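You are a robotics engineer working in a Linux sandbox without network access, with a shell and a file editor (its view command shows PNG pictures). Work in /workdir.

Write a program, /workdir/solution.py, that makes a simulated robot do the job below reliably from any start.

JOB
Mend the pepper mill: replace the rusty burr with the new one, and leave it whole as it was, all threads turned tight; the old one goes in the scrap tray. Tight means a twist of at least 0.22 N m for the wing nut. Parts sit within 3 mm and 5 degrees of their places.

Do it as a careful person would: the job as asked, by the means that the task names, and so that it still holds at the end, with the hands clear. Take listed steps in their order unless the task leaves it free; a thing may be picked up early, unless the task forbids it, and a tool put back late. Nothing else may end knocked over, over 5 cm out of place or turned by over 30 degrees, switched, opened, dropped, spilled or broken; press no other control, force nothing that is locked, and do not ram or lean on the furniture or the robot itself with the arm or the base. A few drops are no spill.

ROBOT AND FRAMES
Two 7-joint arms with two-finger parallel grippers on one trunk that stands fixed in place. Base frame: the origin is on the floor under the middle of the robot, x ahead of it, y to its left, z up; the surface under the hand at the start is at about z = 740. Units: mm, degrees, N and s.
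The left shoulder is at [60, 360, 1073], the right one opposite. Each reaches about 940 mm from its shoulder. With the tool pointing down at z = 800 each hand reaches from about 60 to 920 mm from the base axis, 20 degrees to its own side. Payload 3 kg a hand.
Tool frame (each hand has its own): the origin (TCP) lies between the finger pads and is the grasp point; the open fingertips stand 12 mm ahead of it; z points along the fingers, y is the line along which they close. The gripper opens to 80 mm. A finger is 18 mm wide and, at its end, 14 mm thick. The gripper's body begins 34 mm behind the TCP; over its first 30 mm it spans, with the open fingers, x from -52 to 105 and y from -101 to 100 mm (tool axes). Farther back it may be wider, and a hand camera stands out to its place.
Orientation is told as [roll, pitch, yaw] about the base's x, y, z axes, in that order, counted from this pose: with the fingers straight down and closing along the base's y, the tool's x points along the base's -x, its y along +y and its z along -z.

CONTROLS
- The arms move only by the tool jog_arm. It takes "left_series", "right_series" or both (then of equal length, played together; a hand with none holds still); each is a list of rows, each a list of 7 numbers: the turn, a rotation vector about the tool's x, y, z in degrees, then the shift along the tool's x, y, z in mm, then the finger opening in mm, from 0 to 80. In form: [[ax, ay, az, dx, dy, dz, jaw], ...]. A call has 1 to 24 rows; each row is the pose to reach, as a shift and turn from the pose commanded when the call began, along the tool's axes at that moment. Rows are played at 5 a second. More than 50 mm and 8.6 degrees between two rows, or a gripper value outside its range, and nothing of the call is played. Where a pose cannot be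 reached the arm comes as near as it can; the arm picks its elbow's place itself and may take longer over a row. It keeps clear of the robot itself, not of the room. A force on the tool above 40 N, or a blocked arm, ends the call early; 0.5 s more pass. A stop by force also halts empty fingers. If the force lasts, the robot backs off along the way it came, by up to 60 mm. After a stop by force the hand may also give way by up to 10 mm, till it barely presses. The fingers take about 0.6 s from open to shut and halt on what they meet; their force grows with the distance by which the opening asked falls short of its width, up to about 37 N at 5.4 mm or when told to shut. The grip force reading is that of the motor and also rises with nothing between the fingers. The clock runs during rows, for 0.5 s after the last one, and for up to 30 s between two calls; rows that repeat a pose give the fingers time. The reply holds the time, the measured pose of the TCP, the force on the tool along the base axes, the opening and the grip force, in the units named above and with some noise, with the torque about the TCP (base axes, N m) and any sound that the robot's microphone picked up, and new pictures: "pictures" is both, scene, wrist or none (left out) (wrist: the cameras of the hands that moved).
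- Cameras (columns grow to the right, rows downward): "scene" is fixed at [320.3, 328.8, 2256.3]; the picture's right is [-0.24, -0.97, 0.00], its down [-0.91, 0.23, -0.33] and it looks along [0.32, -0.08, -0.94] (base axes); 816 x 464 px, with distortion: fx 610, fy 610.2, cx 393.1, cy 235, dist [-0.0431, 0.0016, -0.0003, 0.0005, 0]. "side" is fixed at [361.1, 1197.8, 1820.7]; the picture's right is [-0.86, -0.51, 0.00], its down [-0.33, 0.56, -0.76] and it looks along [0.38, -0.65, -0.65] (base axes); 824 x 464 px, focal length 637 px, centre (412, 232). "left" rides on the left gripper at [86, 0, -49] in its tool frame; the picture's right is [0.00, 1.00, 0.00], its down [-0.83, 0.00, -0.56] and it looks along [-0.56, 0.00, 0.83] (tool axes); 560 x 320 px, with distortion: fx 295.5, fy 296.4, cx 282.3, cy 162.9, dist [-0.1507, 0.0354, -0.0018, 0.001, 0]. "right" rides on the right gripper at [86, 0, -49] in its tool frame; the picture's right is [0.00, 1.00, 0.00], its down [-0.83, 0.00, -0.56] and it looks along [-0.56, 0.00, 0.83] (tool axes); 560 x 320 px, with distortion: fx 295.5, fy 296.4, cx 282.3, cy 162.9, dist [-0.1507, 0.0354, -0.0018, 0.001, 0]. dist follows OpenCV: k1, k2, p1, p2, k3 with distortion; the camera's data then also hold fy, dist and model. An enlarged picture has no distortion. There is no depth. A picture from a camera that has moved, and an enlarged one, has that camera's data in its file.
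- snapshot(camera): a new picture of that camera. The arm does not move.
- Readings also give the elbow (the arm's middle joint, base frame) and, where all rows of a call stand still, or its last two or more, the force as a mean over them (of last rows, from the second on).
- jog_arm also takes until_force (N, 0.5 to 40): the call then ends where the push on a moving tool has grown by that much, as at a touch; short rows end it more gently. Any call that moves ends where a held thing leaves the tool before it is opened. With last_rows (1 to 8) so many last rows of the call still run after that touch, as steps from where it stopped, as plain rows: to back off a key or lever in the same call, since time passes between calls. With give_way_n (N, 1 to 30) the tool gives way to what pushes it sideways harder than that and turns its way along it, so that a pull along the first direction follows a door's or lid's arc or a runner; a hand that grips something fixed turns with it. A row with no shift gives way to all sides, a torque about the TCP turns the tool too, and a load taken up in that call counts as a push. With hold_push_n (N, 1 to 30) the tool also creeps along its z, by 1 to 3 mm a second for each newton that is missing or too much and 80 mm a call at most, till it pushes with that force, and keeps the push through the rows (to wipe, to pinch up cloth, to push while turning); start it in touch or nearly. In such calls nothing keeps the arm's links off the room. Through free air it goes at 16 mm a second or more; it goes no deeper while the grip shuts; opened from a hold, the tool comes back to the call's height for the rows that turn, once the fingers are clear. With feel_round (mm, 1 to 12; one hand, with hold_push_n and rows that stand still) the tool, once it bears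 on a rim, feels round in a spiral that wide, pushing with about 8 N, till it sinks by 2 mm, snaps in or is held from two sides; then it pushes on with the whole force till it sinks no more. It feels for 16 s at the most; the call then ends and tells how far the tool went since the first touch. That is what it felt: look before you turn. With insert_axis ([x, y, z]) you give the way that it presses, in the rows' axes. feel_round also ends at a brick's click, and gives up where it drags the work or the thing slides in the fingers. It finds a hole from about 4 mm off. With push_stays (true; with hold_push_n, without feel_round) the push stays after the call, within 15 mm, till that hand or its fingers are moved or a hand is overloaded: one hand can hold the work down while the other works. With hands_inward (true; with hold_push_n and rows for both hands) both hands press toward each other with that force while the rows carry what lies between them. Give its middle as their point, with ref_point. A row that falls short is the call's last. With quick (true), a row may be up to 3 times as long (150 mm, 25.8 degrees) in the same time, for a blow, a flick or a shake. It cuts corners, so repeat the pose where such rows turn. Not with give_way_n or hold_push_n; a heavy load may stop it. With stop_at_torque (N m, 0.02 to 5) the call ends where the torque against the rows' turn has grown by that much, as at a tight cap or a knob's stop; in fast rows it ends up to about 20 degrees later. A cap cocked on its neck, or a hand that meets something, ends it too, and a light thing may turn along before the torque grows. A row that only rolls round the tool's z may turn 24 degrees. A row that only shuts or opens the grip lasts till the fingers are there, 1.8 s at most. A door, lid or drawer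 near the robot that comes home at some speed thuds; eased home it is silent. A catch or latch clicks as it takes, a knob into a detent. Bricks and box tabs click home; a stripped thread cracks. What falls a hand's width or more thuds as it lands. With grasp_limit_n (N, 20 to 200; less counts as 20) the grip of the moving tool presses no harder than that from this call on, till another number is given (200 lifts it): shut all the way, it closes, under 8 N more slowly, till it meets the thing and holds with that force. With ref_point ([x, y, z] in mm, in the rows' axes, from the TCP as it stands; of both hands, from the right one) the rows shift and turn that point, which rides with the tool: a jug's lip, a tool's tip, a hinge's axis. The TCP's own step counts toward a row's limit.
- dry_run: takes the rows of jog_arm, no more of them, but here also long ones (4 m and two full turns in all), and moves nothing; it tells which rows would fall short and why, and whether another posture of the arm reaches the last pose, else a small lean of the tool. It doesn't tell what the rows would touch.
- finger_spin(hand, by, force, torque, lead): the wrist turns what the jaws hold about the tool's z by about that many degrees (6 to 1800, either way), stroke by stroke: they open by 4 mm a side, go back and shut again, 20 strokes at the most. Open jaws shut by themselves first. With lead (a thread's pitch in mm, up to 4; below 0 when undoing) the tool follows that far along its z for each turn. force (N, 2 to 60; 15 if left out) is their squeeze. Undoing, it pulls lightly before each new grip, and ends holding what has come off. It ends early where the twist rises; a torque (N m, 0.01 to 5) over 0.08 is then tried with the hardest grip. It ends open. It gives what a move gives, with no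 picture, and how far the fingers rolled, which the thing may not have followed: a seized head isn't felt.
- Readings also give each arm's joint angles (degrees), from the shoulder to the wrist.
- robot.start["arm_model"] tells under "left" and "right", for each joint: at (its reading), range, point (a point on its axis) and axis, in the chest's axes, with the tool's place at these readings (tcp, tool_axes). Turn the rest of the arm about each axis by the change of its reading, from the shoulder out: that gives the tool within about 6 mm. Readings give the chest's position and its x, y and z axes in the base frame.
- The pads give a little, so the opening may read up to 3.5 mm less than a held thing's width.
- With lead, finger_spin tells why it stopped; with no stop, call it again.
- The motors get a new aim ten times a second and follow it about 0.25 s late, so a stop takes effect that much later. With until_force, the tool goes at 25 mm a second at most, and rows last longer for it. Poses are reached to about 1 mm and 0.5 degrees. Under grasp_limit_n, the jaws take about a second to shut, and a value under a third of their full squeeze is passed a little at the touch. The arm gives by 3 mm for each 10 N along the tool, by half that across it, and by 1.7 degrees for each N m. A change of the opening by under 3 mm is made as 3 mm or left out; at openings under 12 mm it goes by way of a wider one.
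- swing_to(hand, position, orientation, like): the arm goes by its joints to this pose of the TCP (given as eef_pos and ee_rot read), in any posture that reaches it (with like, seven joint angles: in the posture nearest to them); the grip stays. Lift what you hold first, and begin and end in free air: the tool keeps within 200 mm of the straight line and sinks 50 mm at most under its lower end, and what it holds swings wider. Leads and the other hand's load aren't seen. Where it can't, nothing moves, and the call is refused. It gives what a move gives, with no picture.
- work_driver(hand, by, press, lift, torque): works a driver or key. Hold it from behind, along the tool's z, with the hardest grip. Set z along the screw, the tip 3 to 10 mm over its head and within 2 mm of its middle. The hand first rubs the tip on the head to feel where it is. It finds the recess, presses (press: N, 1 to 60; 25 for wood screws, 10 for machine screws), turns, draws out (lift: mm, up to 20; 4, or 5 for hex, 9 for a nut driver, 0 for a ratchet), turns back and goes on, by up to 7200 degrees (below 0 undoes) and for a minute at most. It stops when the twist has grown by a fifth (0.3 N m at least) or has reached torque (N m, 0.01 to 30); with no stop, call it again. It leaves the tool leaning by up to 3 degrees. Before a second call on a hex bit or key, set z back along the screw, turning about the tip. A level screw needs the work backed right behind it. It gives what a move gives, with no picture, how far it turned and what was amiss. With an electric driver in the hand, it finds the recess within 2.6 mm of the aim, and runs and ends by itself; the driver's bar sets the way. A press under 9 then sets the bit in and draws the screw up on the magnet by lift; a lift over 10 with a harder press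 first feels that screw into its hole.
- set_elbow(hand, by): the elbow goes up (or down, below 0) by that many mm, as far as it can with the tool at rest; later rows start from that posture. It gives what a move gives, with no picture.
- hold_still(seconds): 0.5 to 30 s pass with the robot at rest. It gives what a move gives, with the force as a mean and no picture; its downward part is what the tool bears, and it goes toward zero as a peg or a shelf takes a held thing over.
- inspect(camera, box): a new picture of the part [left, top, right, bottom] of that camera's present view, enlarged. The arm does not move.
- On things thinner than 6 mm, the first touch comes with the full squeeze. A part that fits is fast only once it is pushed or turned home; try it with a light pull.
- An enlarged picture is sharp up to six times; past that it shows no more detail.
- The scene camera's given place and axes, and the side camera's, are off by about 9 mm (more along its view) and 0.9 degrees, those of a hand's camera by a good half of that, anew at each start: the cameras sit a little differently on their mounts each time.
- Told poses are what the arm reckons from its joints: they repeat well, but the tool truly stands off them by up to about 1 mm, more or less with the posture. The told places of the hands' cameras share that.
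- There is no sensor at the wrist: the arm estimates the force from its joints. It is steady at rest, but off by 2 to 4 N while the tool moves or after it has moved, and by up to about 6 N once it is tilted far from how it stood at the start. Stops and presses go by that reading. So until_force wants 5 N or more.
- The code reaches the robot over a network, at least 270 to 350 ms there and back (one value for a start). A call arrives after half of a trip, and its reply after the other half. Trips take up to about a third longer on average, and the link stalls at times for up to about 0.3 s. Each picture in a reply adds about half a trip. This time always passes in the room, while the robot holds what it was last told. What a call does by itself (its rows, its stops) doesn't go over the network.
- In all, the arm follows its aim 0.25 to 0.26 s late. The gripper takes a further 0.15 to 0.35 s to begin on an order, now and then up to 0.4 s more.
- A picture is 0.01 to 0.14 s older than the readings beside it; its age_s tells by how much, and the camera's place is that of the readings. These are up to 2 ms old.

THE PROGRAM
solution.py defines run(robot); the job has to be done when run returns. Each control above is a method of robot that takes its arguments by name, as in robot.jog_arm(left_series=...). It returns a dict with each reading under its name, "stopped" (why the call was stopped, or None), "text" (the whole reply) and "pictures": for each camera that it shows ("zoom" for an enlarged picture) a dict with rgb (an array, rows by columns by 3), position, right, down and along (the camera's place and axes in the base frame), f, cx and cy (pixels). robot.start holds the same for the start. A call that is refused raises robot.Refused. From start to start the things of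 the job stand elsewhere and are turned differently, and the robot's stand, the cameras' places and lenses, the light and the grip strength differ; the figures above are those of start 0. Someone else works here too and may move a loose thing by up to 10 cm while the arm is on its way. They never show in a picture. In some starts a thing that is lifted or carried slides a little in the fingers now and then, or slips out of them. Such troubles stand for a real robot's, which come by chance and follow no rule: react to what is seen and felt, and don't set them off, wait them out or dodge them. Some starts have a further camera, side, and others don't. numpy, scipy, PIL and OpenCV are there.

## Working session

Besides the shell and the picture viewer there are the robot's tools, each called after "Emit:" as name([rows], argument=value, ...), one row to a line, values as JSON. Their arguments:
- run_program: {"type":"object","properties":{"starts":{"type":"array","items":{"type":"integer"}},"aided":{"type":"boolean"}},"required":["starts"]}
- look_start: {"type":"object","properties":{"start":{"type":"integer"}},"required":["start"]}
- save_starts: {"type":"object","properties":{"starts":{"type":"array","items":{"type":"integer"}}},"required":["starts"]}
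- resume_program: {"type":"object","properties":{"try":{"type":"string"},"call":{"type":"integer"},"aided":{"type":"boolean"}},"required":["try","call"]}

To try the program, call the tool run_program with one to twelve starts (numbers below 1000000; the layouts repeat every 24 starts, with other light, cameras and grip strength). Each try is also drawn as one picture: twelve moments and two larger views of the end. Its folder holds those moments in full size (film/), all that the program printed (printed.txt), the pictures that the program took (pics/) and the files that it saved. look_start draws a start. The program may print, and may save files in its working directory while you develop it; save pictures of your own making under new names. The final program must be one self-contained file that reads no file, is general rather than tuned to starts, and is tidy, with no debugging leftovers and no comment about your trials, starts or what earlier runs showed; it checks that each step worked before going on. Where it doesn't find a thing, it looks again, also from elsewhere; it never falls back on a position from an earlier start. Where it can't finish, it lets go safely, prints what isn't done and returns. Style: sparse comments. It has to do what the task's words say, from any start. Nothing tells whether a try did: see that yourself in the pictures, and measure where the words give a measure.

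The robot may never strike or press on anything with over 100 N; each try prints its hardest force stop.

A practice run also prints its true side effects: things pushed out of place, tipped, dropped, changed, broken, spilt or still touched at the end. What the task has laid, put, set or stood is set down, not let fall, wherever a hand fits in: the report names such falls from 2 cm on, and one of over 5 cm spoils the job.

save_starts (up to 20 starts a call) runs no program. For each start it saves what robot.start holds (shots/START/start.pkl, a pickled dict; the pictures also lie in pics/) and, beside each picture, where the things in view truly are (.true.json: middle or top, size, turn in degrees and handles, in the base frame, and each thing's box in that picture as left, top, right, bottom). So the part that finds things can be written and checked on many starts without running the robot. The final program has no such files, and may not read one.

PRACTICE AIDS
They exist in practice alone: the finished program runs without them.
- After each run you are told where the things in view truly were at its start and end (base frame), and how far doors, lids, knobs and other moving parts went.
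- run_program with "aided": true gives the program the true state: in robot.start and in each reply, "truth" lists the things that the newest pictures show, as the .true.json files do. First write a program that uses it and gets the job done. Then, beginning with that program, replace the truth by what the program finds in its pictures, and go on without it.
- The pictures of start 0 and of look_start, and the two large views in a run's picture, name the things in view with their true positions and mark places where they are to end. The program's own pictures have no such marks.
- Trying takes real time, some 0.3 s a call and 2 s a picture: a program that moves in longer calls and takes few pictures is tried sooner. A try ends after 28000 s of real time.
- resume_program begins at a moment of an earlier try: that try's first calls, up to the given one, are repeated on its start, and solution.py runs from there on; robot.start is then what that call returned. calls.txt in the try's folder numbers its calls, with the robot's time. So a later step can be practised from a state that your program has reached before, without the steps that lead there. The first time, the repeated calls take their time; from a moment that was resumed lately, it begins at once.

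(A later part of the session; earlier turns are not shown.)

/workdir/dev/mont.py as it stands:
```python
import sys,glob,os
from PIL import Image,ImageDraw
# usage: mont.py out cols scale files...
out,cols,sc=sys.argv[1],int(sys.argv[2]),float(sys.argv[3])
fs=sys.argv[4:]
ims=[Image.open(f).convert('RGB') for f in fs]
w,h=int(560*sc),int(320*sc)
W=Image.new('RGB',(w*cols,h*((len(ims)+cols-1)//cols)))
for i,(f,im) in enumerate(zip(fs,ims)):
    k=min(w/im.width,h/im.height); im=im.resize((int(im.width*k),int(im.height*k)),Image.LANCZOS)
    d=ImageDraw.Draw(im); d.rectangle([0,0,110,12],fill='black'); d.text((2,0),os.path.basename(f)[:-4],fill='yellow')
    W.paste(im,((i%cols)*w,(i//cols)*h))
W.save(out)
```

View /tmp/m2015.png

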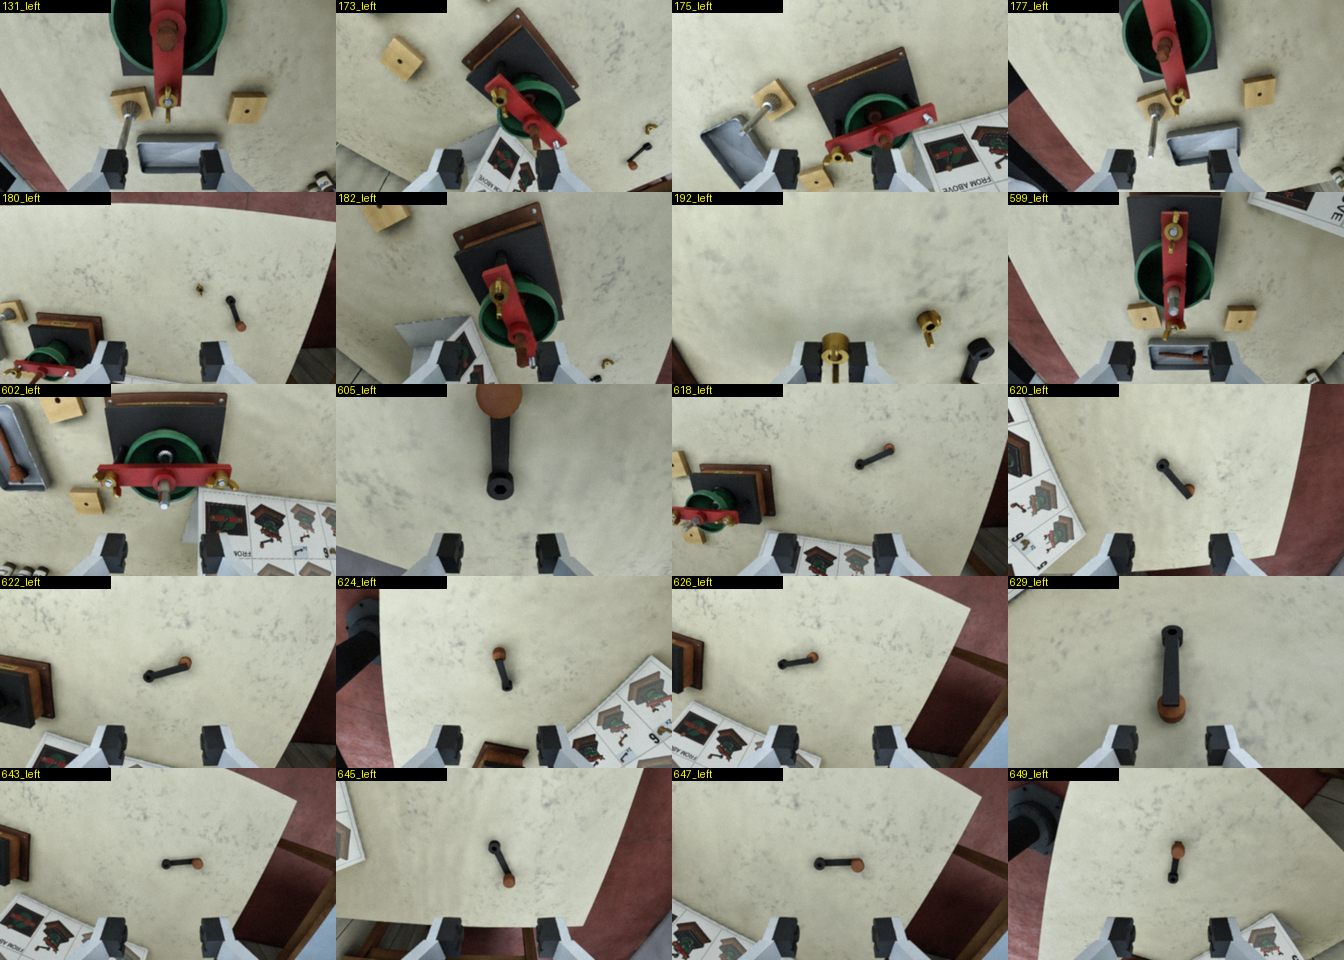

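```bash
cd /workdir && P=runs/065_start2016/pics; Q=runs/065_start2018/pics; R=runs/065_start2022/pics; python dev/mont.py /tmp/m2016.png 4 0.6 $P/{123,127,131}_left.png $P/{254,263}_right.png $P/{313,315,319,325,340,342,346,350,367}_left.png $Q/{061,064,069}_left.png $R/{291,302,306}_left.png
P=runs/065_start2023/pics; Q=runs/065_start2014/pics; R=runs/065_start2020/pics; S=runs/065_start2021/pics; python dev/mont.py /tmp/m2023.png 4 0.6 $P/{250,258}_right.png $P/{302,315,319,336,347,351,431,436,452,456,464,485}_left.png $Q/{248,257}_right.png $R/{313,325}_left.png $S/{418,423}_left.png
```

```text
(no output)
```

View /tmp/m2016.png

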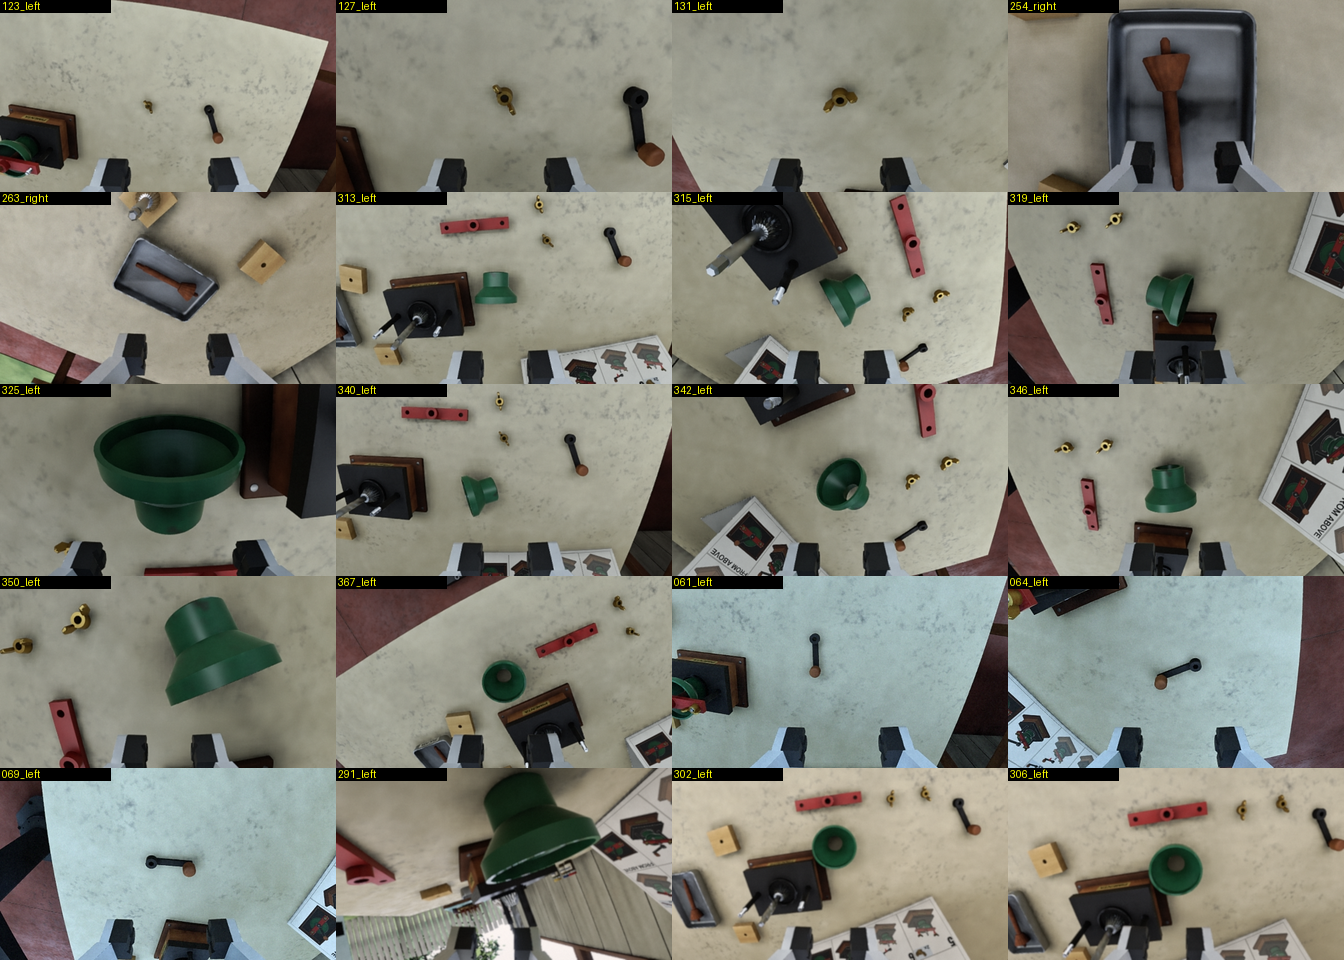

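View /tmp/m2023.png

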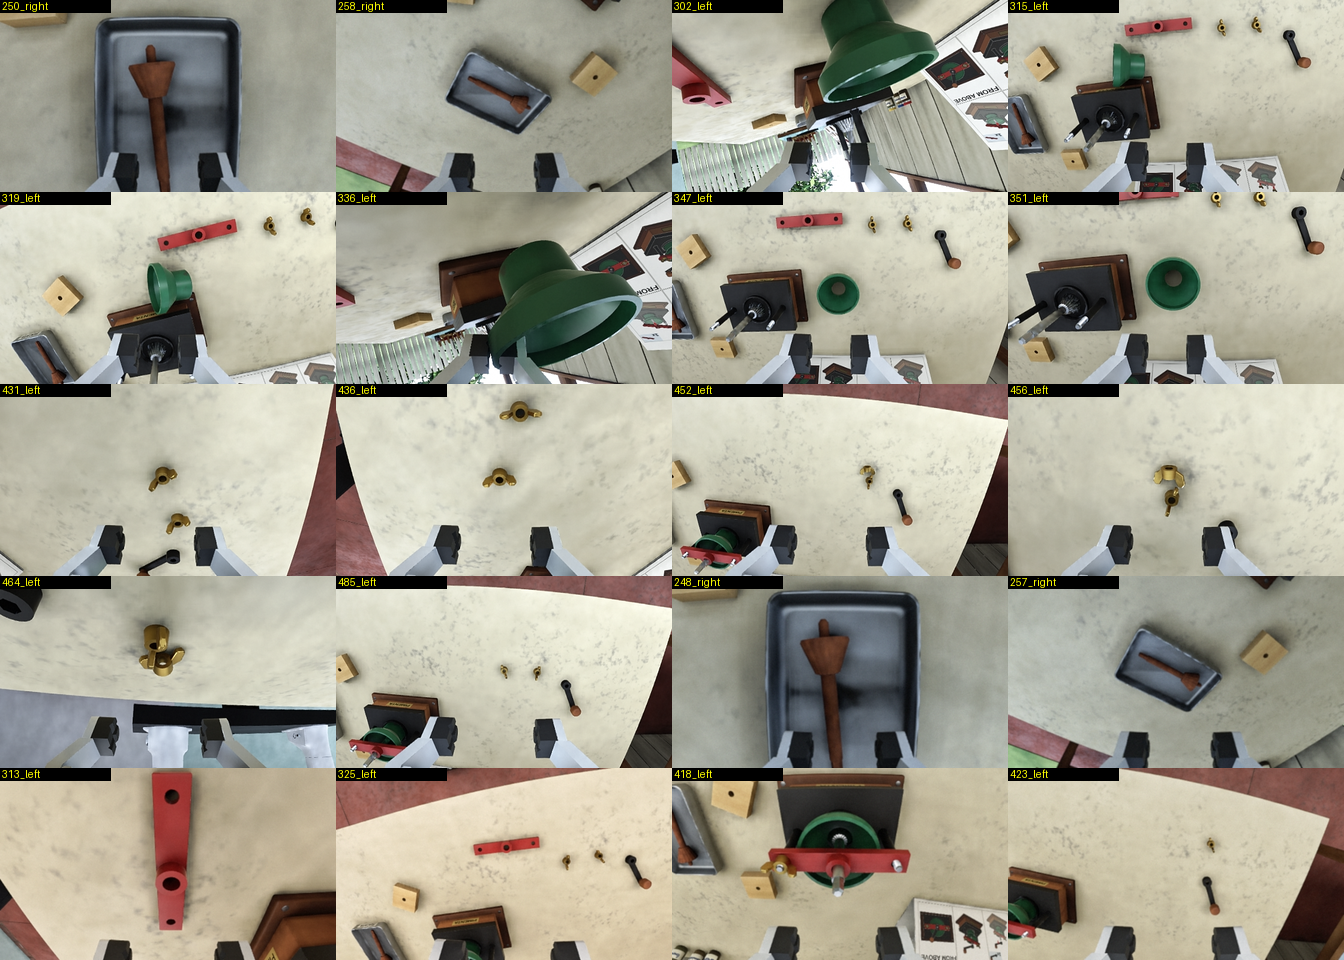

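Emit:
run_program(starts=[2024,2025,2026,2027,2028,2029,2030,2031,2032,2033,2034,2035])

```text
start 2024: the program ran to its end; ended at 1199 s after 482 calls; force stops 0; side effects: none; picture: runs/066_start2024/film.png
truly, at the start (base frame, mm): burr middle [700.0, -9.0, 813.0], turned -122.0 degrees; green hopper middle [800.0, 120.0, 840.0], turned -90.0 degrees; red bridge middle [800.0, 120.0, 883.0], turned -90.0 degrees; crank middle [833.0, 101.0, 927.0], turned -30.0 degrees; wing nut middle [800.0, 180.0, 892.0], turned -90.0 degrees; wing nut middle [800.0, 60.0, 892.0], turned -90.0 degrees; rusty burr middle [800.0, 120.0, 861.0], turned -90.0 degrees; scrap tray top [820.0, -195.0, 744.0], turned -90.0 degrees
truly, at the end (base frame, mm): burr middle [800.0, 120.0, 861.0], turned -149.0 degrees; green hopper middle [801.0, 120.0, 840.0], turned -92.0 degrees; red bridge middle [801.0, 120.0, 883.0], turned -90.0 degrees; crank middle [834.0, 101.0, 927.0], turned -29.0 degrees; wing nut middle [800.0, 180.0, 893.0], turned 86.0 degrees; wing nut middle [800.0, 60.0, 892.0], turned -108.0 degrees; rusty burr middle [817.0, -196.0, 757.0], turned 91.0 degrees; scrap tray top [820.0, -195.0, 744.0], turned -90.0 degrees
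The mill is mended.

start 2025: the program ran to its end; ended at 1225 s after 489 calls; force stops 0; side effects: none; picture: runs/066_start2025/film.png
truly, at the start (base frame, mm): burr middle [664.0, 42.0, 813.0], turned -116.0 degrees; green hopper middle [800.0, 120.0, 840.0], turned -90.0 degrees; red bridge middle [800.0, 120.0, 883.0], turned -90.0 degrees; crank middle [833.0, 101.0, 927.0], turned -30.0 degrees; wing nut middle [800.0, 180.0, 892.0], turned -90.0 degrees; wing nut middle [800.0, 60.0, 892.0], turned -90.0 degrees; rusty burr middle [800.0, 120.0, 861.0], turned -90.0 degrees; scrap tray top [820.0, -195.0, 744.0], turned -90.0 degrees; scrap tray middle [820.0, -195.0, 754.0], turned -90.0 degrees; spindle block middle [664.0, 42.0, 750.0], turned -116.0 degrees
truly, at the end (base frame, mm): burr middle [800.0, 120.0, 861.0], turned -148.0 degrees; green hopper middle [801.0, 120.0, 840.0], turned -97.0 degrees; red bridge middle [801.0, 120.0, 883.0], turned -90.0 degrees; crank middle [834.0, 101.0, 927.0], turned -28.0 degrees; wing nut middle [800.0, 180.0, 893.0], turned 26.0 degrees; wing nut middle [800.0, 60.0, 892.0], turned -105.0 degrees; rusty burr middle [818.0, -199.0, 757.0], turned 92.0 degrees; scrap tray top [820.0, -195.0, 744.0], turned -90.0 degrees
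The mill is mended.

start 2026: the program ran to its end; ended at 1216 s after 491 calls; force stops 0; side effects: none; picture: runs/066_start2026/film.png
truly, at the start (base frame, mm): burr middle [643.0, -37.0, 813.0], turned -74.0 degrees; green hopper middle [800.0, 120.0, 840.0], turned -90.0 degrees; red bridge middle [800.0, 120.0, 883.0], turned -90.0 degrees; crank middle [833.0, 101.0, 927.0], turned -30.0 degrees; wing nut middle [800.0, 180.0, 892.0], turned -90.0 degrees; wing nut middle [800.0, 60.0, 892.0], turned -90.0 degrees; rusty burr middle [800.0, 120.0, 861.0], turned -90.0 degrees; scrap tray top [820.0, -195.0, 744.0], turned -90.0 degrees; spindle block middle [643.0, -37.0, 750.0], turned -74.0 degrees
truly, at the end (base frame, mm): burr middle [800.0, 119.0, 861.0], turned -89.0 degrees; green hopper middle [800.0, 120.0, 840.0], turned -97.0 degrees; red bridge middle [801.0, 120.0, 883.0], turned -90.0 degrees; crank middle [834.0, 100.0, 927.0], turned -29.0 degrees; wing nut middle [800.0, 180.0, 893.0], turned 87.0 degrees; wing nut middle [800.0, 60.0, 892.0], turned -97.0 degrees; rusty burr middle [819.0, -187.0, 757.0], turned 90.0 degrees; scrap tray top [820.0, -195.0, 744.0], turned -90.0 degrees
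The mill is mended.

start 2027: the program ran to its end; ended at 1198 s after 478 calls; force stops 0; side effects: none; picture: runs/066_start2027/film.png
truly, at the start (base frame, mm): burr middle [788.0, -58.0, 813.0], turned -112.0 degrees; green hopper middle [800.0, 120.0, 840.0], turned -90.0 degrees; red bridge middle [800.0, 120.0, 883.0], turned -90.0 degrees; crank middle [833.0, 101.0, 927.0], turned -30.0 degrees; wing nut middle [800.0, 180.0, 892.0], turned -90.0 degrees; wing nut middle [800.0, 60.0, 892.0], turned -90.0 degrees; rusty burr middle [800.0, 120.0, 861.0], turned -90.0 degrees; scrap tray top [820.0, -195.0, 744.0], turned -90.0 degrees
truly, at the end (base frame, mm): burr middle [800.0, 120.0, 861.0], turned -149.0 degrees; green hopper middle [800.0, 119.0, 840.0], turned -94.0 degrees; red bridge middle [801.0, 120.0, 883.0], turned -90.0 degrees; crank middle [834.0, 101.0, 927.0], turned -29.0 degrees; wing nut middle [800.0, 180.0, 893.0], turned 85.0 degrees; wing nut middle [800.0, 60.0, 892.0], turned -104.0 degrees; rusty burr middle [818.0, -199.0, 757.0], turned 91.0 degrees; scrap tray top [820.0, -195.0, 744.0], turned -90.0 degrees
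The mill is mended.

start 2028: the program ran to its end; ended at 1215 s after 459 calls; force stops 0; side effects: none; picture: runs/066_start2028/film.png
truly, at the start (base frame, mm): burr middle [788.0, -50.0, 813.0], turned -59.0 degrees; green hopper middle [800.0, 120.0, 840.0], turned -90.0 degrees; red bridge middle [800.0, 120.0, 883.0], turned -90.0 degrees; crank middle [833.0, 101.0, 927.0], turned -30.0 degrees; wing nut middle [800.0, 180.0, 892.0], turned -90.0 degrees; wing nut middle [800.0, 60.0, 892.0], turned -90.0 degrees; rusty burr middle [800.0, 120.0, 861.0], turned -90.0 degrees; scrap tray top [820.0, -195.0, 744.0], turned -90.0 degrees; scrap tray middle [820.0, -195.0, 754.0], turned -90.0 degrees; spindle block middle [788.0, -50.0, 750.0], turned -59.0 degrees
truly, at the end (base frame, mm): burr middle [800.0, 120.0, 861.0], turned -29.0 degrees; green hopper middle [801.0, 120.0, 840.0], turned -95.0 degrees; red bridge middle [801.0, 120.0, 883.0], turned -90.0 degrees; crank middle [834.0, 101.0, 927.0], turned -29.0 degrees; wing nut middle [800.0, 180.0, 893.0], turned 84.0 degrees; wing nut middle [800.0, 60.0, 892.0], turned -106.0 degrees; rusty burr middle [819.0, -201.0, 757.0], turned 93.0 degrees; scrap tray top [820.0, -195.0, 744.0], turned -90.0 degrees
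The mill is mended.

start 2029: the program ran to its end; ended at 1273 s after 520 calls; force stops 0; side effects: none; picture: runs/066_start2029/film.png
truly, at the start (base frame, mm): burr middle [670.0, 64.0, 813.0], turned -109.0 degrees; green hopper middle [800.0, 120.0, 840.0], turned -90.0 degrees; red bridge middle [800.0, 120.0, 883.0], turned -90.0 degrees; crank middle [833.0, 101.0, 927.0], turned -30.0 degrees; wing nut middle [800.0, 180.0, 892.0], turned -90.0 degrees; wing nut middle [800.0, 60.0, 892.0], turned -90.0 degrees; rusty burr middle [800.0, 120.0, 861.0], turned -90.0 degrees; scrap tray top [820.0, -195.0, 744.0], turned -90.0 degrees
truly, at the end (base frame, mm): burr middle [800.0, 120.0, 861.0], turned -149.0 degrees; green hopper middle [801.0, 120.0, 840.0], turned -94.0 degrees; red bridge middle [801.0, 120.0, 883.0], turned -90.0 degrees; crank middle [834.0, 102.0, 927.0], turned -29.0 degrees; wing nut middle [800.0, 180.0, 893.0], turned 85.0 degrees; wing nut middle [800.0, 60.0, 892.0], turned -129.0 degrees; rusty burr middle [821.0, -196.0, 757.0], turned 89.0 degrees; scrap tray top [820.0, -195.0, 744.0], turned -90.0 degrees
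The mill is mended.

start 2030: the program ran to its end; ended at 1284 s after 497 calls; force stops 0; side effects: none; picture: runs/066_start2030/film.png
truly, at the start (base frame, mm): burr middle [654.0, -29.0, 813.0], turned -107.0 degrees; green hopper middle [800.0, 120.0, 840.0], turned -90.0 degrees; red bridge middle [800.0, 120.0, 883.0], turned -90.0 degrees; crank middle [833.0, 101.0, 927.0], turned -30.0 degrees; wing nut middle [800.0, 180.0, 892.0], turned -90.0 degrees; wing nut middle [800.0, 60.0, 892.0], turned -90.0 degrees; rusty burr middle [800.0, 120.0, 861.0], turned -90.0 degrees; scrap tray top [820.0, -195.0, 744.0], turned -90.0 degrees; spindle block middle [654.0, -29.0, 750.0], turned -107.0 degrees
truly, at the end (base frame, mm): burr middle [800.0, 120.0, 861.0], turned -90.0 degrees; green hopper middle [800.0, 120.0, 840.0], turned -99.0 degrees; red bridge middle [801.0, 120.0, 883.0], turned -90.0 degrees; crank middle [834.0, 101.0, 927.0], turned -30.0 degrees; wing nut middle [800.0, 180.0, 893.0], turned 85.0 degrees; wing nut middle [800.0, 60.0, 892.0], turned -104.0 degrees; rusty burr middle [820.0, -197.0, 757.0], turned 92.0 degrees; scrap tray top [820.0, -195.0, 744.0], turned -90.0 degrees
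The mill is mended.

start 2031: the program ran to its end; ended at 1172 s after 459 calls; force stops 0; side effects: none; picture: runs/066_start2031/film.png
truly, at the start (base frame, mm): burr middle [637.0, 38.0, 813.0], turned -96.0 degrees; green hopper middle [800.0, 120.0, 840.0], turned -90.0 degrees; red bridge middle [800.0, 120.0, 883.0], turned -90.0 degrees; crank middle [833.0, 101.0, 927.0], turned -30.0 degrees; wing nut middle [800.0, 180.0, 892.0], turned -90.0 degrees; wing nut middle [800.0, 60.0, 892.0], turned -90.0 degrees; rusty burr middle [800.0, 120.0, 861.0], turned -90.0 degrees; scrap tray top [820.0, -195.0, 744.0], turned -90.0 degrees
truly, at the end (base frame, mm): burr middle [800.0, 120.0, 861.0], turned -88.0 degrees; green hopper middle [800.0, 120.0, 840.0], turned -98.0 degrees; red bridge middle [801.0, 120.0, 883.0], turned -90.0 degrees; crank middle [834.0, 102.0, 927.0], turned -28.0 degrees; wing nut middle [800.0, 180.0, 893.0], turned 86.0 degrees; wing nut middle [800.0, 60.0, 892.0], turned -102.0 degrees; rusty burr middle [819.0, -193.0, 757.0], turned 89.0 degrees; scrap tray top [820.0, -195.0, 744.0], turned -90.0 degrees
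The mill is mended.

start 2032: the program ran to its end; ended at 1277 s after 527 calls; force stops 0; side effects: none; picture: runs/066_start2032/film.png
truly, at the start (base frame, mm): burr middle [776.0, -53.0, 813.0], turned -103.0 degrees; green hopper middle [800.0, 120.0, 840.0], turned -90.0 degrees; red bridge middle [800.0, 120.0, 883.0], turned -90.0 degrees; crank middle [833.0, 101.0, 927.0], turned -30.0 degrees; wing nut middle [800.0, 180.0, 892.0], turned -90.0 degrees; wing nut middle [800.0, 60.0, 892.0], turned -90.0 degrees; rusty burr middle [800.0, 120.0, 861.0], turned -90.0 degrees; scrap tray top [820.0, -195.0, 744.0], turned -90.0 degrees
truly, at the end (base frame, mm): burr middle [800.0, 120.0, 861.0], turned -149.0 degrees; green hopper middle [801.0, 120.0, 840.0], turned -99.0 degrees; red bridge middle [801.0, 120.0, 883.0], turned -90.0 degrees; crank middle [834.0, 101.0, 927.0], turned -29.0 degrees; wing nut middle [800.0, 180.0, 893.0], turned 85.0 degrees; wing nut middle [800.0, 60.0, 892.0], turned -104.0 degrees; rusty burr middle [820.0, -201.0, 757.0], turned 92.0 degrees; scrap tray top [820.0, -195.0, 744.0], turned -90.0 degrees
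The mill is mended.

start 2033: the program ran to its end; ended at 1277 s after 505 calls; force stops 0; side effects: none; picture: runs/066_start2033/film.png
truly, at the start (base frame, mm): burr middle [666.0, 15.0, 813.0], turned -66.0 degrees; green hopper middle [800.0, 120.0, 840.0], turned -90.0 degrees; red bridge middle [800.0, 120.0, 883.0], turned -90.0 degrees; crank middle [833.0, 101.0, 927.0], turned -30.0 degrees; wing nut middle [800.0, 180.0, 892.0], turned -90.0 degrees; wing nut middle [800.0, 60.0, 892.0], turned -90.0 degrees; rusty burr middle [800.0, 120.0, 861.0], turned -90.0 degrees; scrap tray top [820.0, -195.0, 744.0], turned -90.0 degrees; spindle block middle [666.0, 15.0, 750.0], turned -66.0 degrees; scrap tray middle [820.0, -195.0, 754.0], turned -90.0 degrees
truly, at the end (base frame, mm): burr middle [800.0, 120.0, 861.0], turned -88.0 degrees; green hopper middle [800.0, 119.0, 840.0], turned -94.0 degrees; red bridge middle [801.0, 120.0, 883.0], turned -90.0 degrees; crank middle [834.0, 102.0, 927.0], turned -28.0 degrees; wing nut middle [800.0, 180.0, 893.0], turned 83.0 degrees; wing nut middle [800.0, 60.0, 892.0], turned -104.0 degrees; rusty burr middle [819.0, -196.0, 757.0], turned 91.0 degrees; scrap tray top [820.0, -195.0, 744.0], turned -90.0 degrees
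The mill is mended.

start 2034: the program ran to its end; ended at 1223 s after 489 calls; force stops 0; side effects: none; picture: runs/066_start2034/film.png
truly, at the start (base frame, mm): burr middle [669.0, -46.0, 813.0], turned -98.0 degrees; green hopper middle [800.0, 120.0, 840.0], turned -90.0 degrees; red bridge middle [800.0, 120.0, 883.0], turned -90.0 degrees; crank middle [833.0, 101.0, 927.0], turned -30.0 degrees; wing nut middle [800.0, 180.0, 892.0], turned -90.0 degrees; wing nut middle [800.0, 60.0, 892.0], turned -90.0 degrees; rusty burr middle [800.0, 120.0, 861.0], turned -90.0 degrees; scrap tray top [820.0, -195.0, 744.0], turned -90.0 degrees; spindle block middle [669.0, -46.0, 750.0], turned -98.0 degrees; scrap tray middle [820.0, -195.0, 754.0], turned -90.0 degrees
truly, at the end (base frame, mm): burr middle [800.0, 120.0, 861.0], turned -89.0 degrees; green hopper middle [800.0, 120.0, 840.0], turned -98.0 degrees; red bridge middle [801.0, 120.0, 883.0], turned -90.0 degrees; crank middle [834.0, 101.0, 927.0], turned -29.0 degrees; wing nut middle [800.0, 180.0, 893.0], turned 85.0 degrees; wing nut middle [800.0, 60.0, 892.0], turned -108.0 degrees; rusty burr middle [819.0, -185.0, 756.0], turned 91.0 degrees; scrap tray top [820.0, -194.0, 744.0], turned -90.0 degrees
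The mill is mended.

start 2035: the program ran to its end; ended at 1237 s after 495 calls; force stops 0; side effects: none; picture: runs/066_start2035/film.png
truly, at the start (base frame, mm): burr middle [642.0, -38.0, 813.0], turned -126.0 degrees; green hopper middle [800.0, 120.0, 840.0], turned -90.0 degrees; red bridge middle [800.0, 120.0, 883.0], turned -90.0 degrees; crank middle [833.0, 101.0, 927.0], turned -30.0 degrees; wing nut middle [800.0, 180.0, 892.0], turned -90.0 degrees; wing nut middle [800.0, 60.0, 892.0], turned -90.0 degrees; rusty burr middle [800.0, 120.0, 861.0], turned -90.0 degrees; scrap tray top [820.0, -195.0, 744.0], turned -90.0 degrees
truly, at the end (base frame, mm): burr middle [800.0, 120.0, 861.0], turned -149.0 degrees; green hopper middle [800.0, 120.0, 840.0], turned -151.0 degrees; red bridge middle [801.0, 120.0, 883.0], turned -90.0 degrees; crank middle [834.0, 101.0, 927.0], turned -29.0 degrees; wing nut middle [800.0, 180.0, 893.0], turned 85.0 degrees; wing nut middle [800.0, 60.0, 892.0], turned -109.0 degrees; rusty burr middle [819.0, -196.0, 757.0], turned 91.0 degrees; scrap tray top [820.0, -195.0, 744.0], turned -90.0 degrees
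The mill is mended.
```

```bash
cd /workdir && cmp solution.py dev/final_v13.py && cmp solution.py runs/066_start2035/solution.py && echo same
for d in runs/066_start20*; do echo "$d pics $(ls $d/pics/*.png | wc -l) | $(grep -v jog_arm $d/calls.txt | awk '{printf "%s:%s(%ss) ", $1,$4,$2}')"; done
for s in 2025 2026 2029 2030 2032 2033 2034 2035; do echo $s; ls runs/066_start$s/pics | grep png | sed 's/.png//;s/_left//;s/_right/r/' | tr '\n' ' '; echo; done
```

```text
same
runs/066_start2024 pics 61 | 3:snapshot(5.7s) 208:swing_to(550.4s) 212:swing_to(562.0s) 
runs/066_start2025 pics 61 | 3:snapshot(5.6s) 207:swing_to(553.9s) 211:swing_to(563.4s) 
runs/066_start2026 pics 66 | 3:snapshot(6.2s) 208:swing_to(545.5s) 220:swing_to(580.0s) 
runs/066_start2027 pics 62 | 3:snapshot(5.3s) 187:swing_to(503.9s) 213:swing_to(563.1s) 
runs/066_start2028 pics 59 | 3:snapshot(6.0s) 210:swing_to(573.3s) 214:swing_to(584.0s) 
runs/066_start2029 pics 66 | 3:snapshot(5.7s) 209:swing_to(553.3s) 213:swing_to(564.2s) 
runs/066_start2030 pics 73 | 3:snapshot(5.7s) 43:hold_still(112.9s) 136:hold_still(402.1s) 193:swing_to(543.6s) 219:swing_to(605.0s) 
runs/066_start2031 pics 59 | 3:snapshot(5.6s) 207:swing_to(549.9s) 211:swing_to(559.3s) 
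runs/066_start2032 pics 63 | 3:snapshot(5.3s) 208:swing_to(555.9s) 212:swing_to(566.2s) 
runs/066_start2033 pics 66 | 3:snapshot(6.2s) 211:swing_to(563.8s) 215:swing_to(574.6s) 
runs/066_start2034 pics 63 | 3:snapshot(5.8s) 209:swing_to(554.4s) 221:swing_to(587.0s) 
runs/066_start2035 pics 69 | 3:snapshot(5.1s) 171:hold_still(464.2s) 207:swing_to(553.3s) 211:swing_to(563.3s) 
2025
000 000r 000_scene 000_side 004_scene 006 009 012 014 017 020 023 027r 030r 033r 036r 040 043 047 061 073 075 117 126 128 170 178 181 191 200 204 214 226r 238r 247r 258 271 285 288 291 302 314 316 318 327 337 339 342 352 413 415 417 427 493 495 498 508 514 537 545 547 
2026
000 000r 000_scene 000_side 004_scene 006 009 012 014 017 020 022 027r 030r 033r 036r 040 043 048 061 072 075 119 128 131 170 178 181 191 200 203 214 226r 238r 247r 253r 256r 258r 260r 267 279 294 296 299 311 321 323 325 335 347 349 351 362 426 428 431 433 443 500 502 505 515 521 538 546 548 
2029
000 000r 000_scene 000_side 004_scene 006 009 012 014 017 020 022 027r 030r 033r 036r 040 043 048 061 072 075 119 128 131 172 181 183 194 202 206 215 227r 239r 248r 259 272 286 289 292 303 316 318 320 332 334 336 338 341 351 362 365 367 376 452 454 456 466 522 525 528 538 544 568 576 578 
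2030
000 000r 000_scene 000_side 004_scene 006 009 012 014 017 020 022 028r 031r 033r 037r 041 044 049 066 069 071 074 077 079 124 133 135 178 181 183 186 189 191 201 209 212 222 234r 240r 252r 260r 268 279 292 294 297 309 321 323 325 335 347 349 351 363 425 427 429 440 497 499 501 503 514 523 525 527 529 531 541 555 557 
2032
000 000r 000_scene 000_side 003_scene 005 008 011 013 016 019 021 026r 029r 032r 035r 039 042 047 060 071 074 118 127 130 169 177 180 190 199 202 213 225r 237r 246r 257 269 284 286 290 301 314 316 318 329 335 348 377 380 382 392 456 458 460 470 532 534 538 548 552 573 582 584 
2033
000 000r 000_scene 000_side 004_scene 006 009 012 014 017 020 023 028r 031r 033r 036r 041 044 048 062 074 076 121 130 133 174 183 185 196 205 208 219 231r 243r 252r 263 276 291 293 296 308 319 321 324 334 343 346 348 359 361 364 367 370 380 443 445 447 458 514 516 520 530 536 554 563 565 
2034
000 000r 000_scene 000_side 004_scene 006 009 012 014 017 020 022 027r 030r 033r 036r 040 043 048 061 072 075 119 128 131 172 181 183 194 202 206 214 226r 238r 248r 254r 256r 259r 261r 267 280 295 297 300 312 324 326 328 338 349 351 353 364 428 430 433 443 515 517 520 531 544 546 
2035
000 000r 000_scene 000_side 003_scene 005 008 011 013 016 019 021 026r 029r 032r 035r 039 042 047 056 068 070 115 124 127 168 177 179 189 198 201 214 216 219 221 225r 237r 246r 257 269 284 286 290 301 313 315 317 328 339 341 343 351 416 418 420 430 488 490 493 497 499 501 503 505 515 521 542 550 552 
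```

View /workdir/runs/066_start2025/film.png

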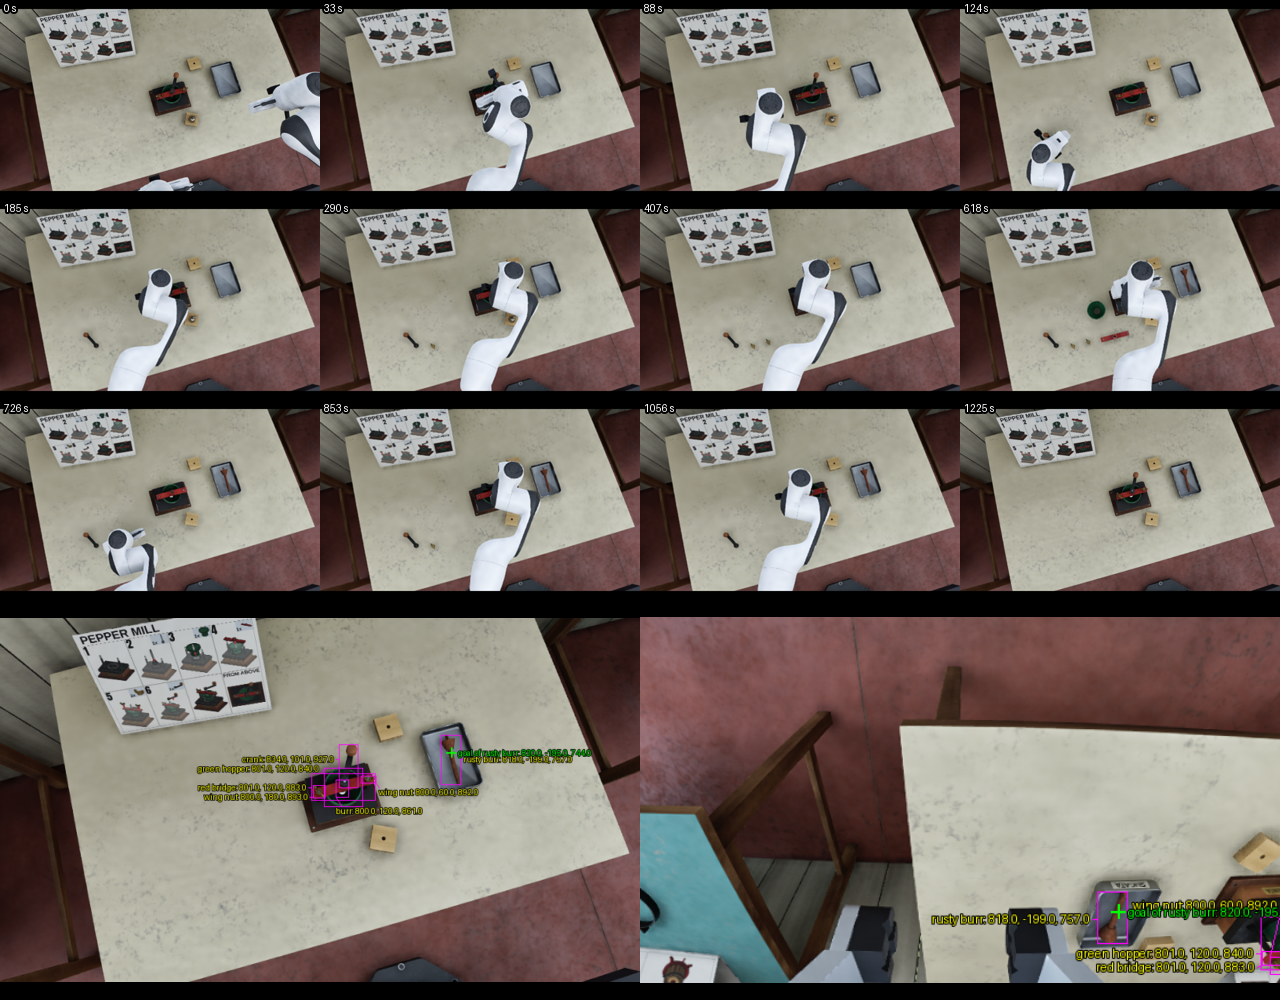

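```bash
cd /workdir && r=runs/066_start; python dev/mont.py /tmp/a.png 4 0.6 ${r}2025/pics/{427,493,495,547}_left.png ${r}2030/pics/{066,069,178,181,189,499,503,514,523,527}_left.png ${r}2035/pics/{201,214,216,493,497,501}_left.png
python dev/mont.py /tmp/b.png 4 0.6 ${r}2029/pics/{320,332,336,341}_left.png ${r}2032/pics/{318,329,335,348,377,380}_left.png ${r}2033/pics/{348,359,364,370}_left.png ${r}2026/pics/{247,256}_right.png ${r}2034/pics/{248,256}_right.png ${r}2026/pics/{428,431}_left.png
sed -n '395,452p' ${r}2025/calls.txt | awk '{printf "%s:%.1f ", $1, $2-p; p=$2}'; echo; sed -n '395,452p' ${r}2024/calls.txt | awk '{printf "%s:%.1f ", $1, $2-p; p=$2}'
```

```text
395:1010.3 396:3.1 397:4.2 398:3.1 399:4.3 400:3.1 401:4.3 402:3.3 403:4.2 404:1.3 405:1.9 406:1.8 407:5.9 408:5.3 409:4.3 410:1.9 411:1.9 412:8.6 413:5.6 414:4.3 415:1.9 416:1.9 417:6.8 418:1.5 419:1.5 420:1.4 421:1.7 422:1.5 423:1.4 424:1.6 425:1.4 426:1.5 427:1.5 428:1.5 429:1.4 430:1.5 431:1.8 432:1.9 433:1.2 434:3.2 435:1.1 436:3.9 437:1.0 438:5.6 439:2.1 440:1.1 441:1.3 442:4.0 443:1.3 444:1.3 445:1.3 446:1.6 447:1.7 448:5.5 449:1.1 450:1.1 451:1.5 452:1.3 
395:986.0 396:4.2 397:3.2 398:4.2 399:3.3 400:4.2 401:3.1 402:4.4 403:3.0 404:4.7 405:3.0 406:4.2 407:3.2 408:4.3 409:1.2 410:1.8 411:1.6 412:5.5 413:5.8 414:4.4 415:1.8 416:2.2 417:7.8 418:7.4 419:4.2 420:1.8 421:1.7 422:4.3 423:1.4 424:1.4 425:1.4 426:1.5 427:1.4 428:1.8 429:1.1 430:4.8 431:1.0 432:3.6 433:1.0 434:5.6 435:2.0 436:1.0 437:1.3 438:4.0 439:1.2 440:1.3 441:1.2 442:2.5 443:1.7 444:5.3 445:1.1 446:1.0 447:1.5 448:1.2 449:1.2 450:2.5 451:1.7 452:1.0 
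```

View /tmp/a.png

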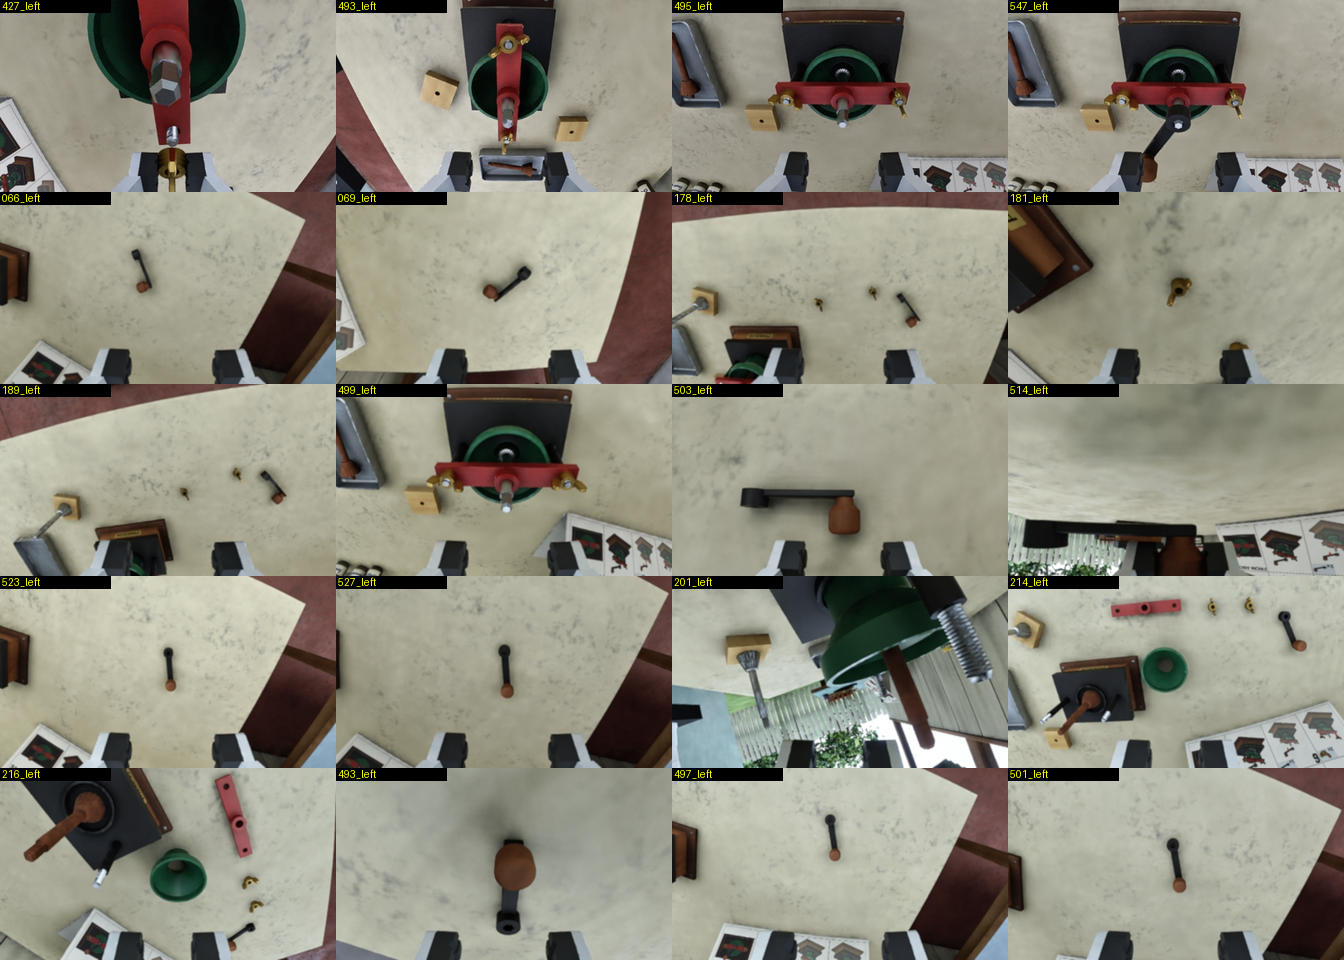

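View /tmp/b.png

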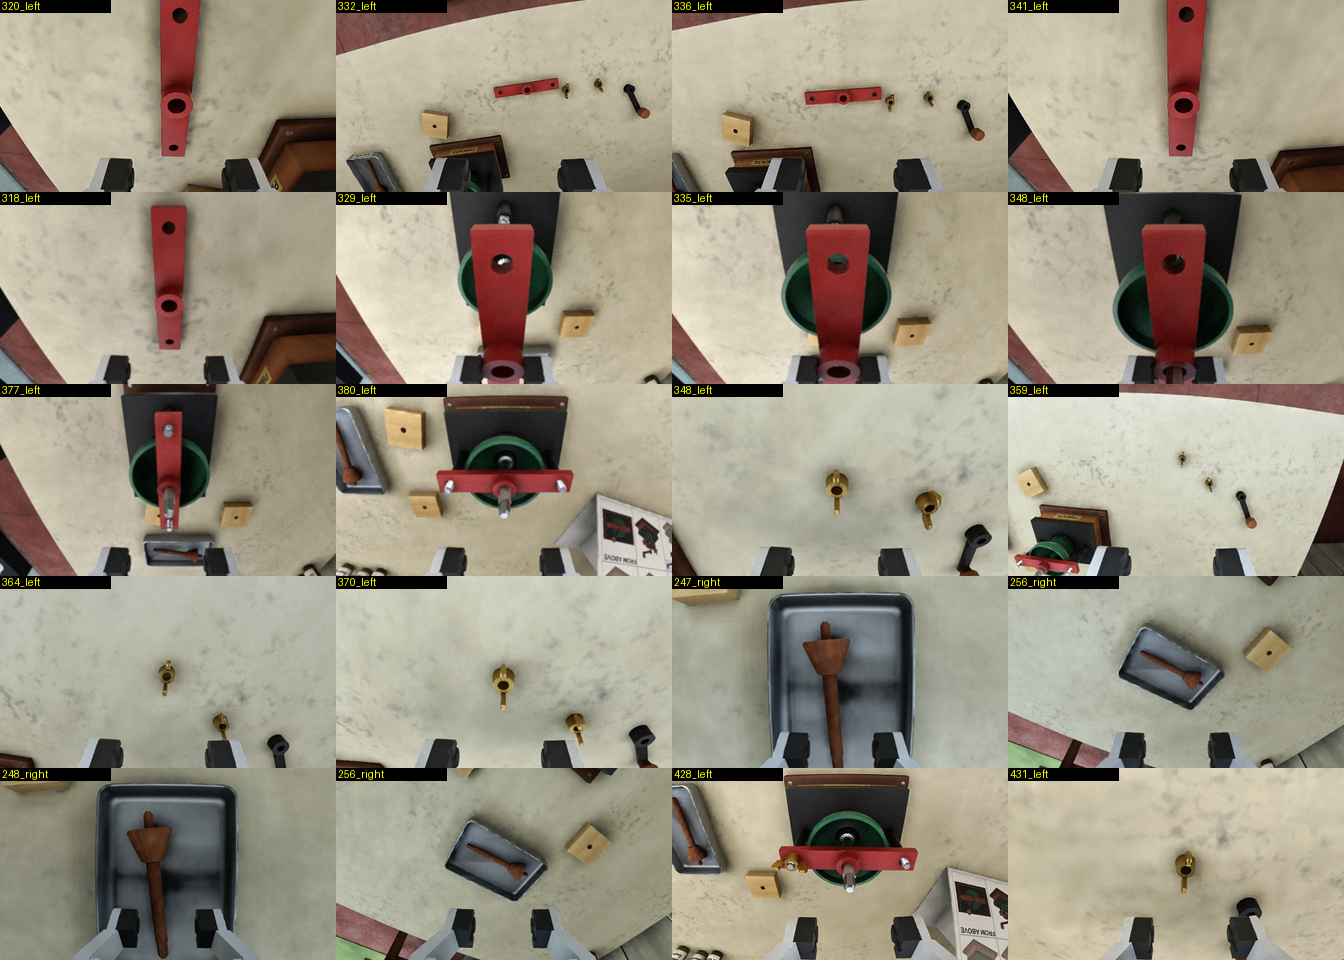

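```bash
cd /workdir; cmp solution.py runs/065_start2012/solution.py && cmp solution.py runs/066_start2035/solution.py && echo "identical to the file tried"; python -m py_compile solution.py && python dev/lint.py; grep -nE "truth|open\(|pickle|#DEV|imwrite|np\.(save|load)|print\(" solution.py; cat runs/06[56]_start*/printed.txt | sort | uniq -c; grep -c hold_still runs/06[56]_start*/calls.txt | grep -v ':0'
```

```text
identical to the file tried
undefined set()
long []
1745:        print("The mill is mended.")
1747:        print(f"Stopped: {trouble}. Not done: {'; '.join(step[0] for step in job.to_do)}.")
     24 The mill is mended.
runs/065_start2015/calls.txt:3
runs/065_start2016/calls.txt:3
runs/065_start2018/calls.txt:1
runs/065_start2022/calls.txt:1
runs/065_start2023/calls.txt:3
runs/066_start2030/calls.txt:2
runs/066_start2035/calls.txt:1
```

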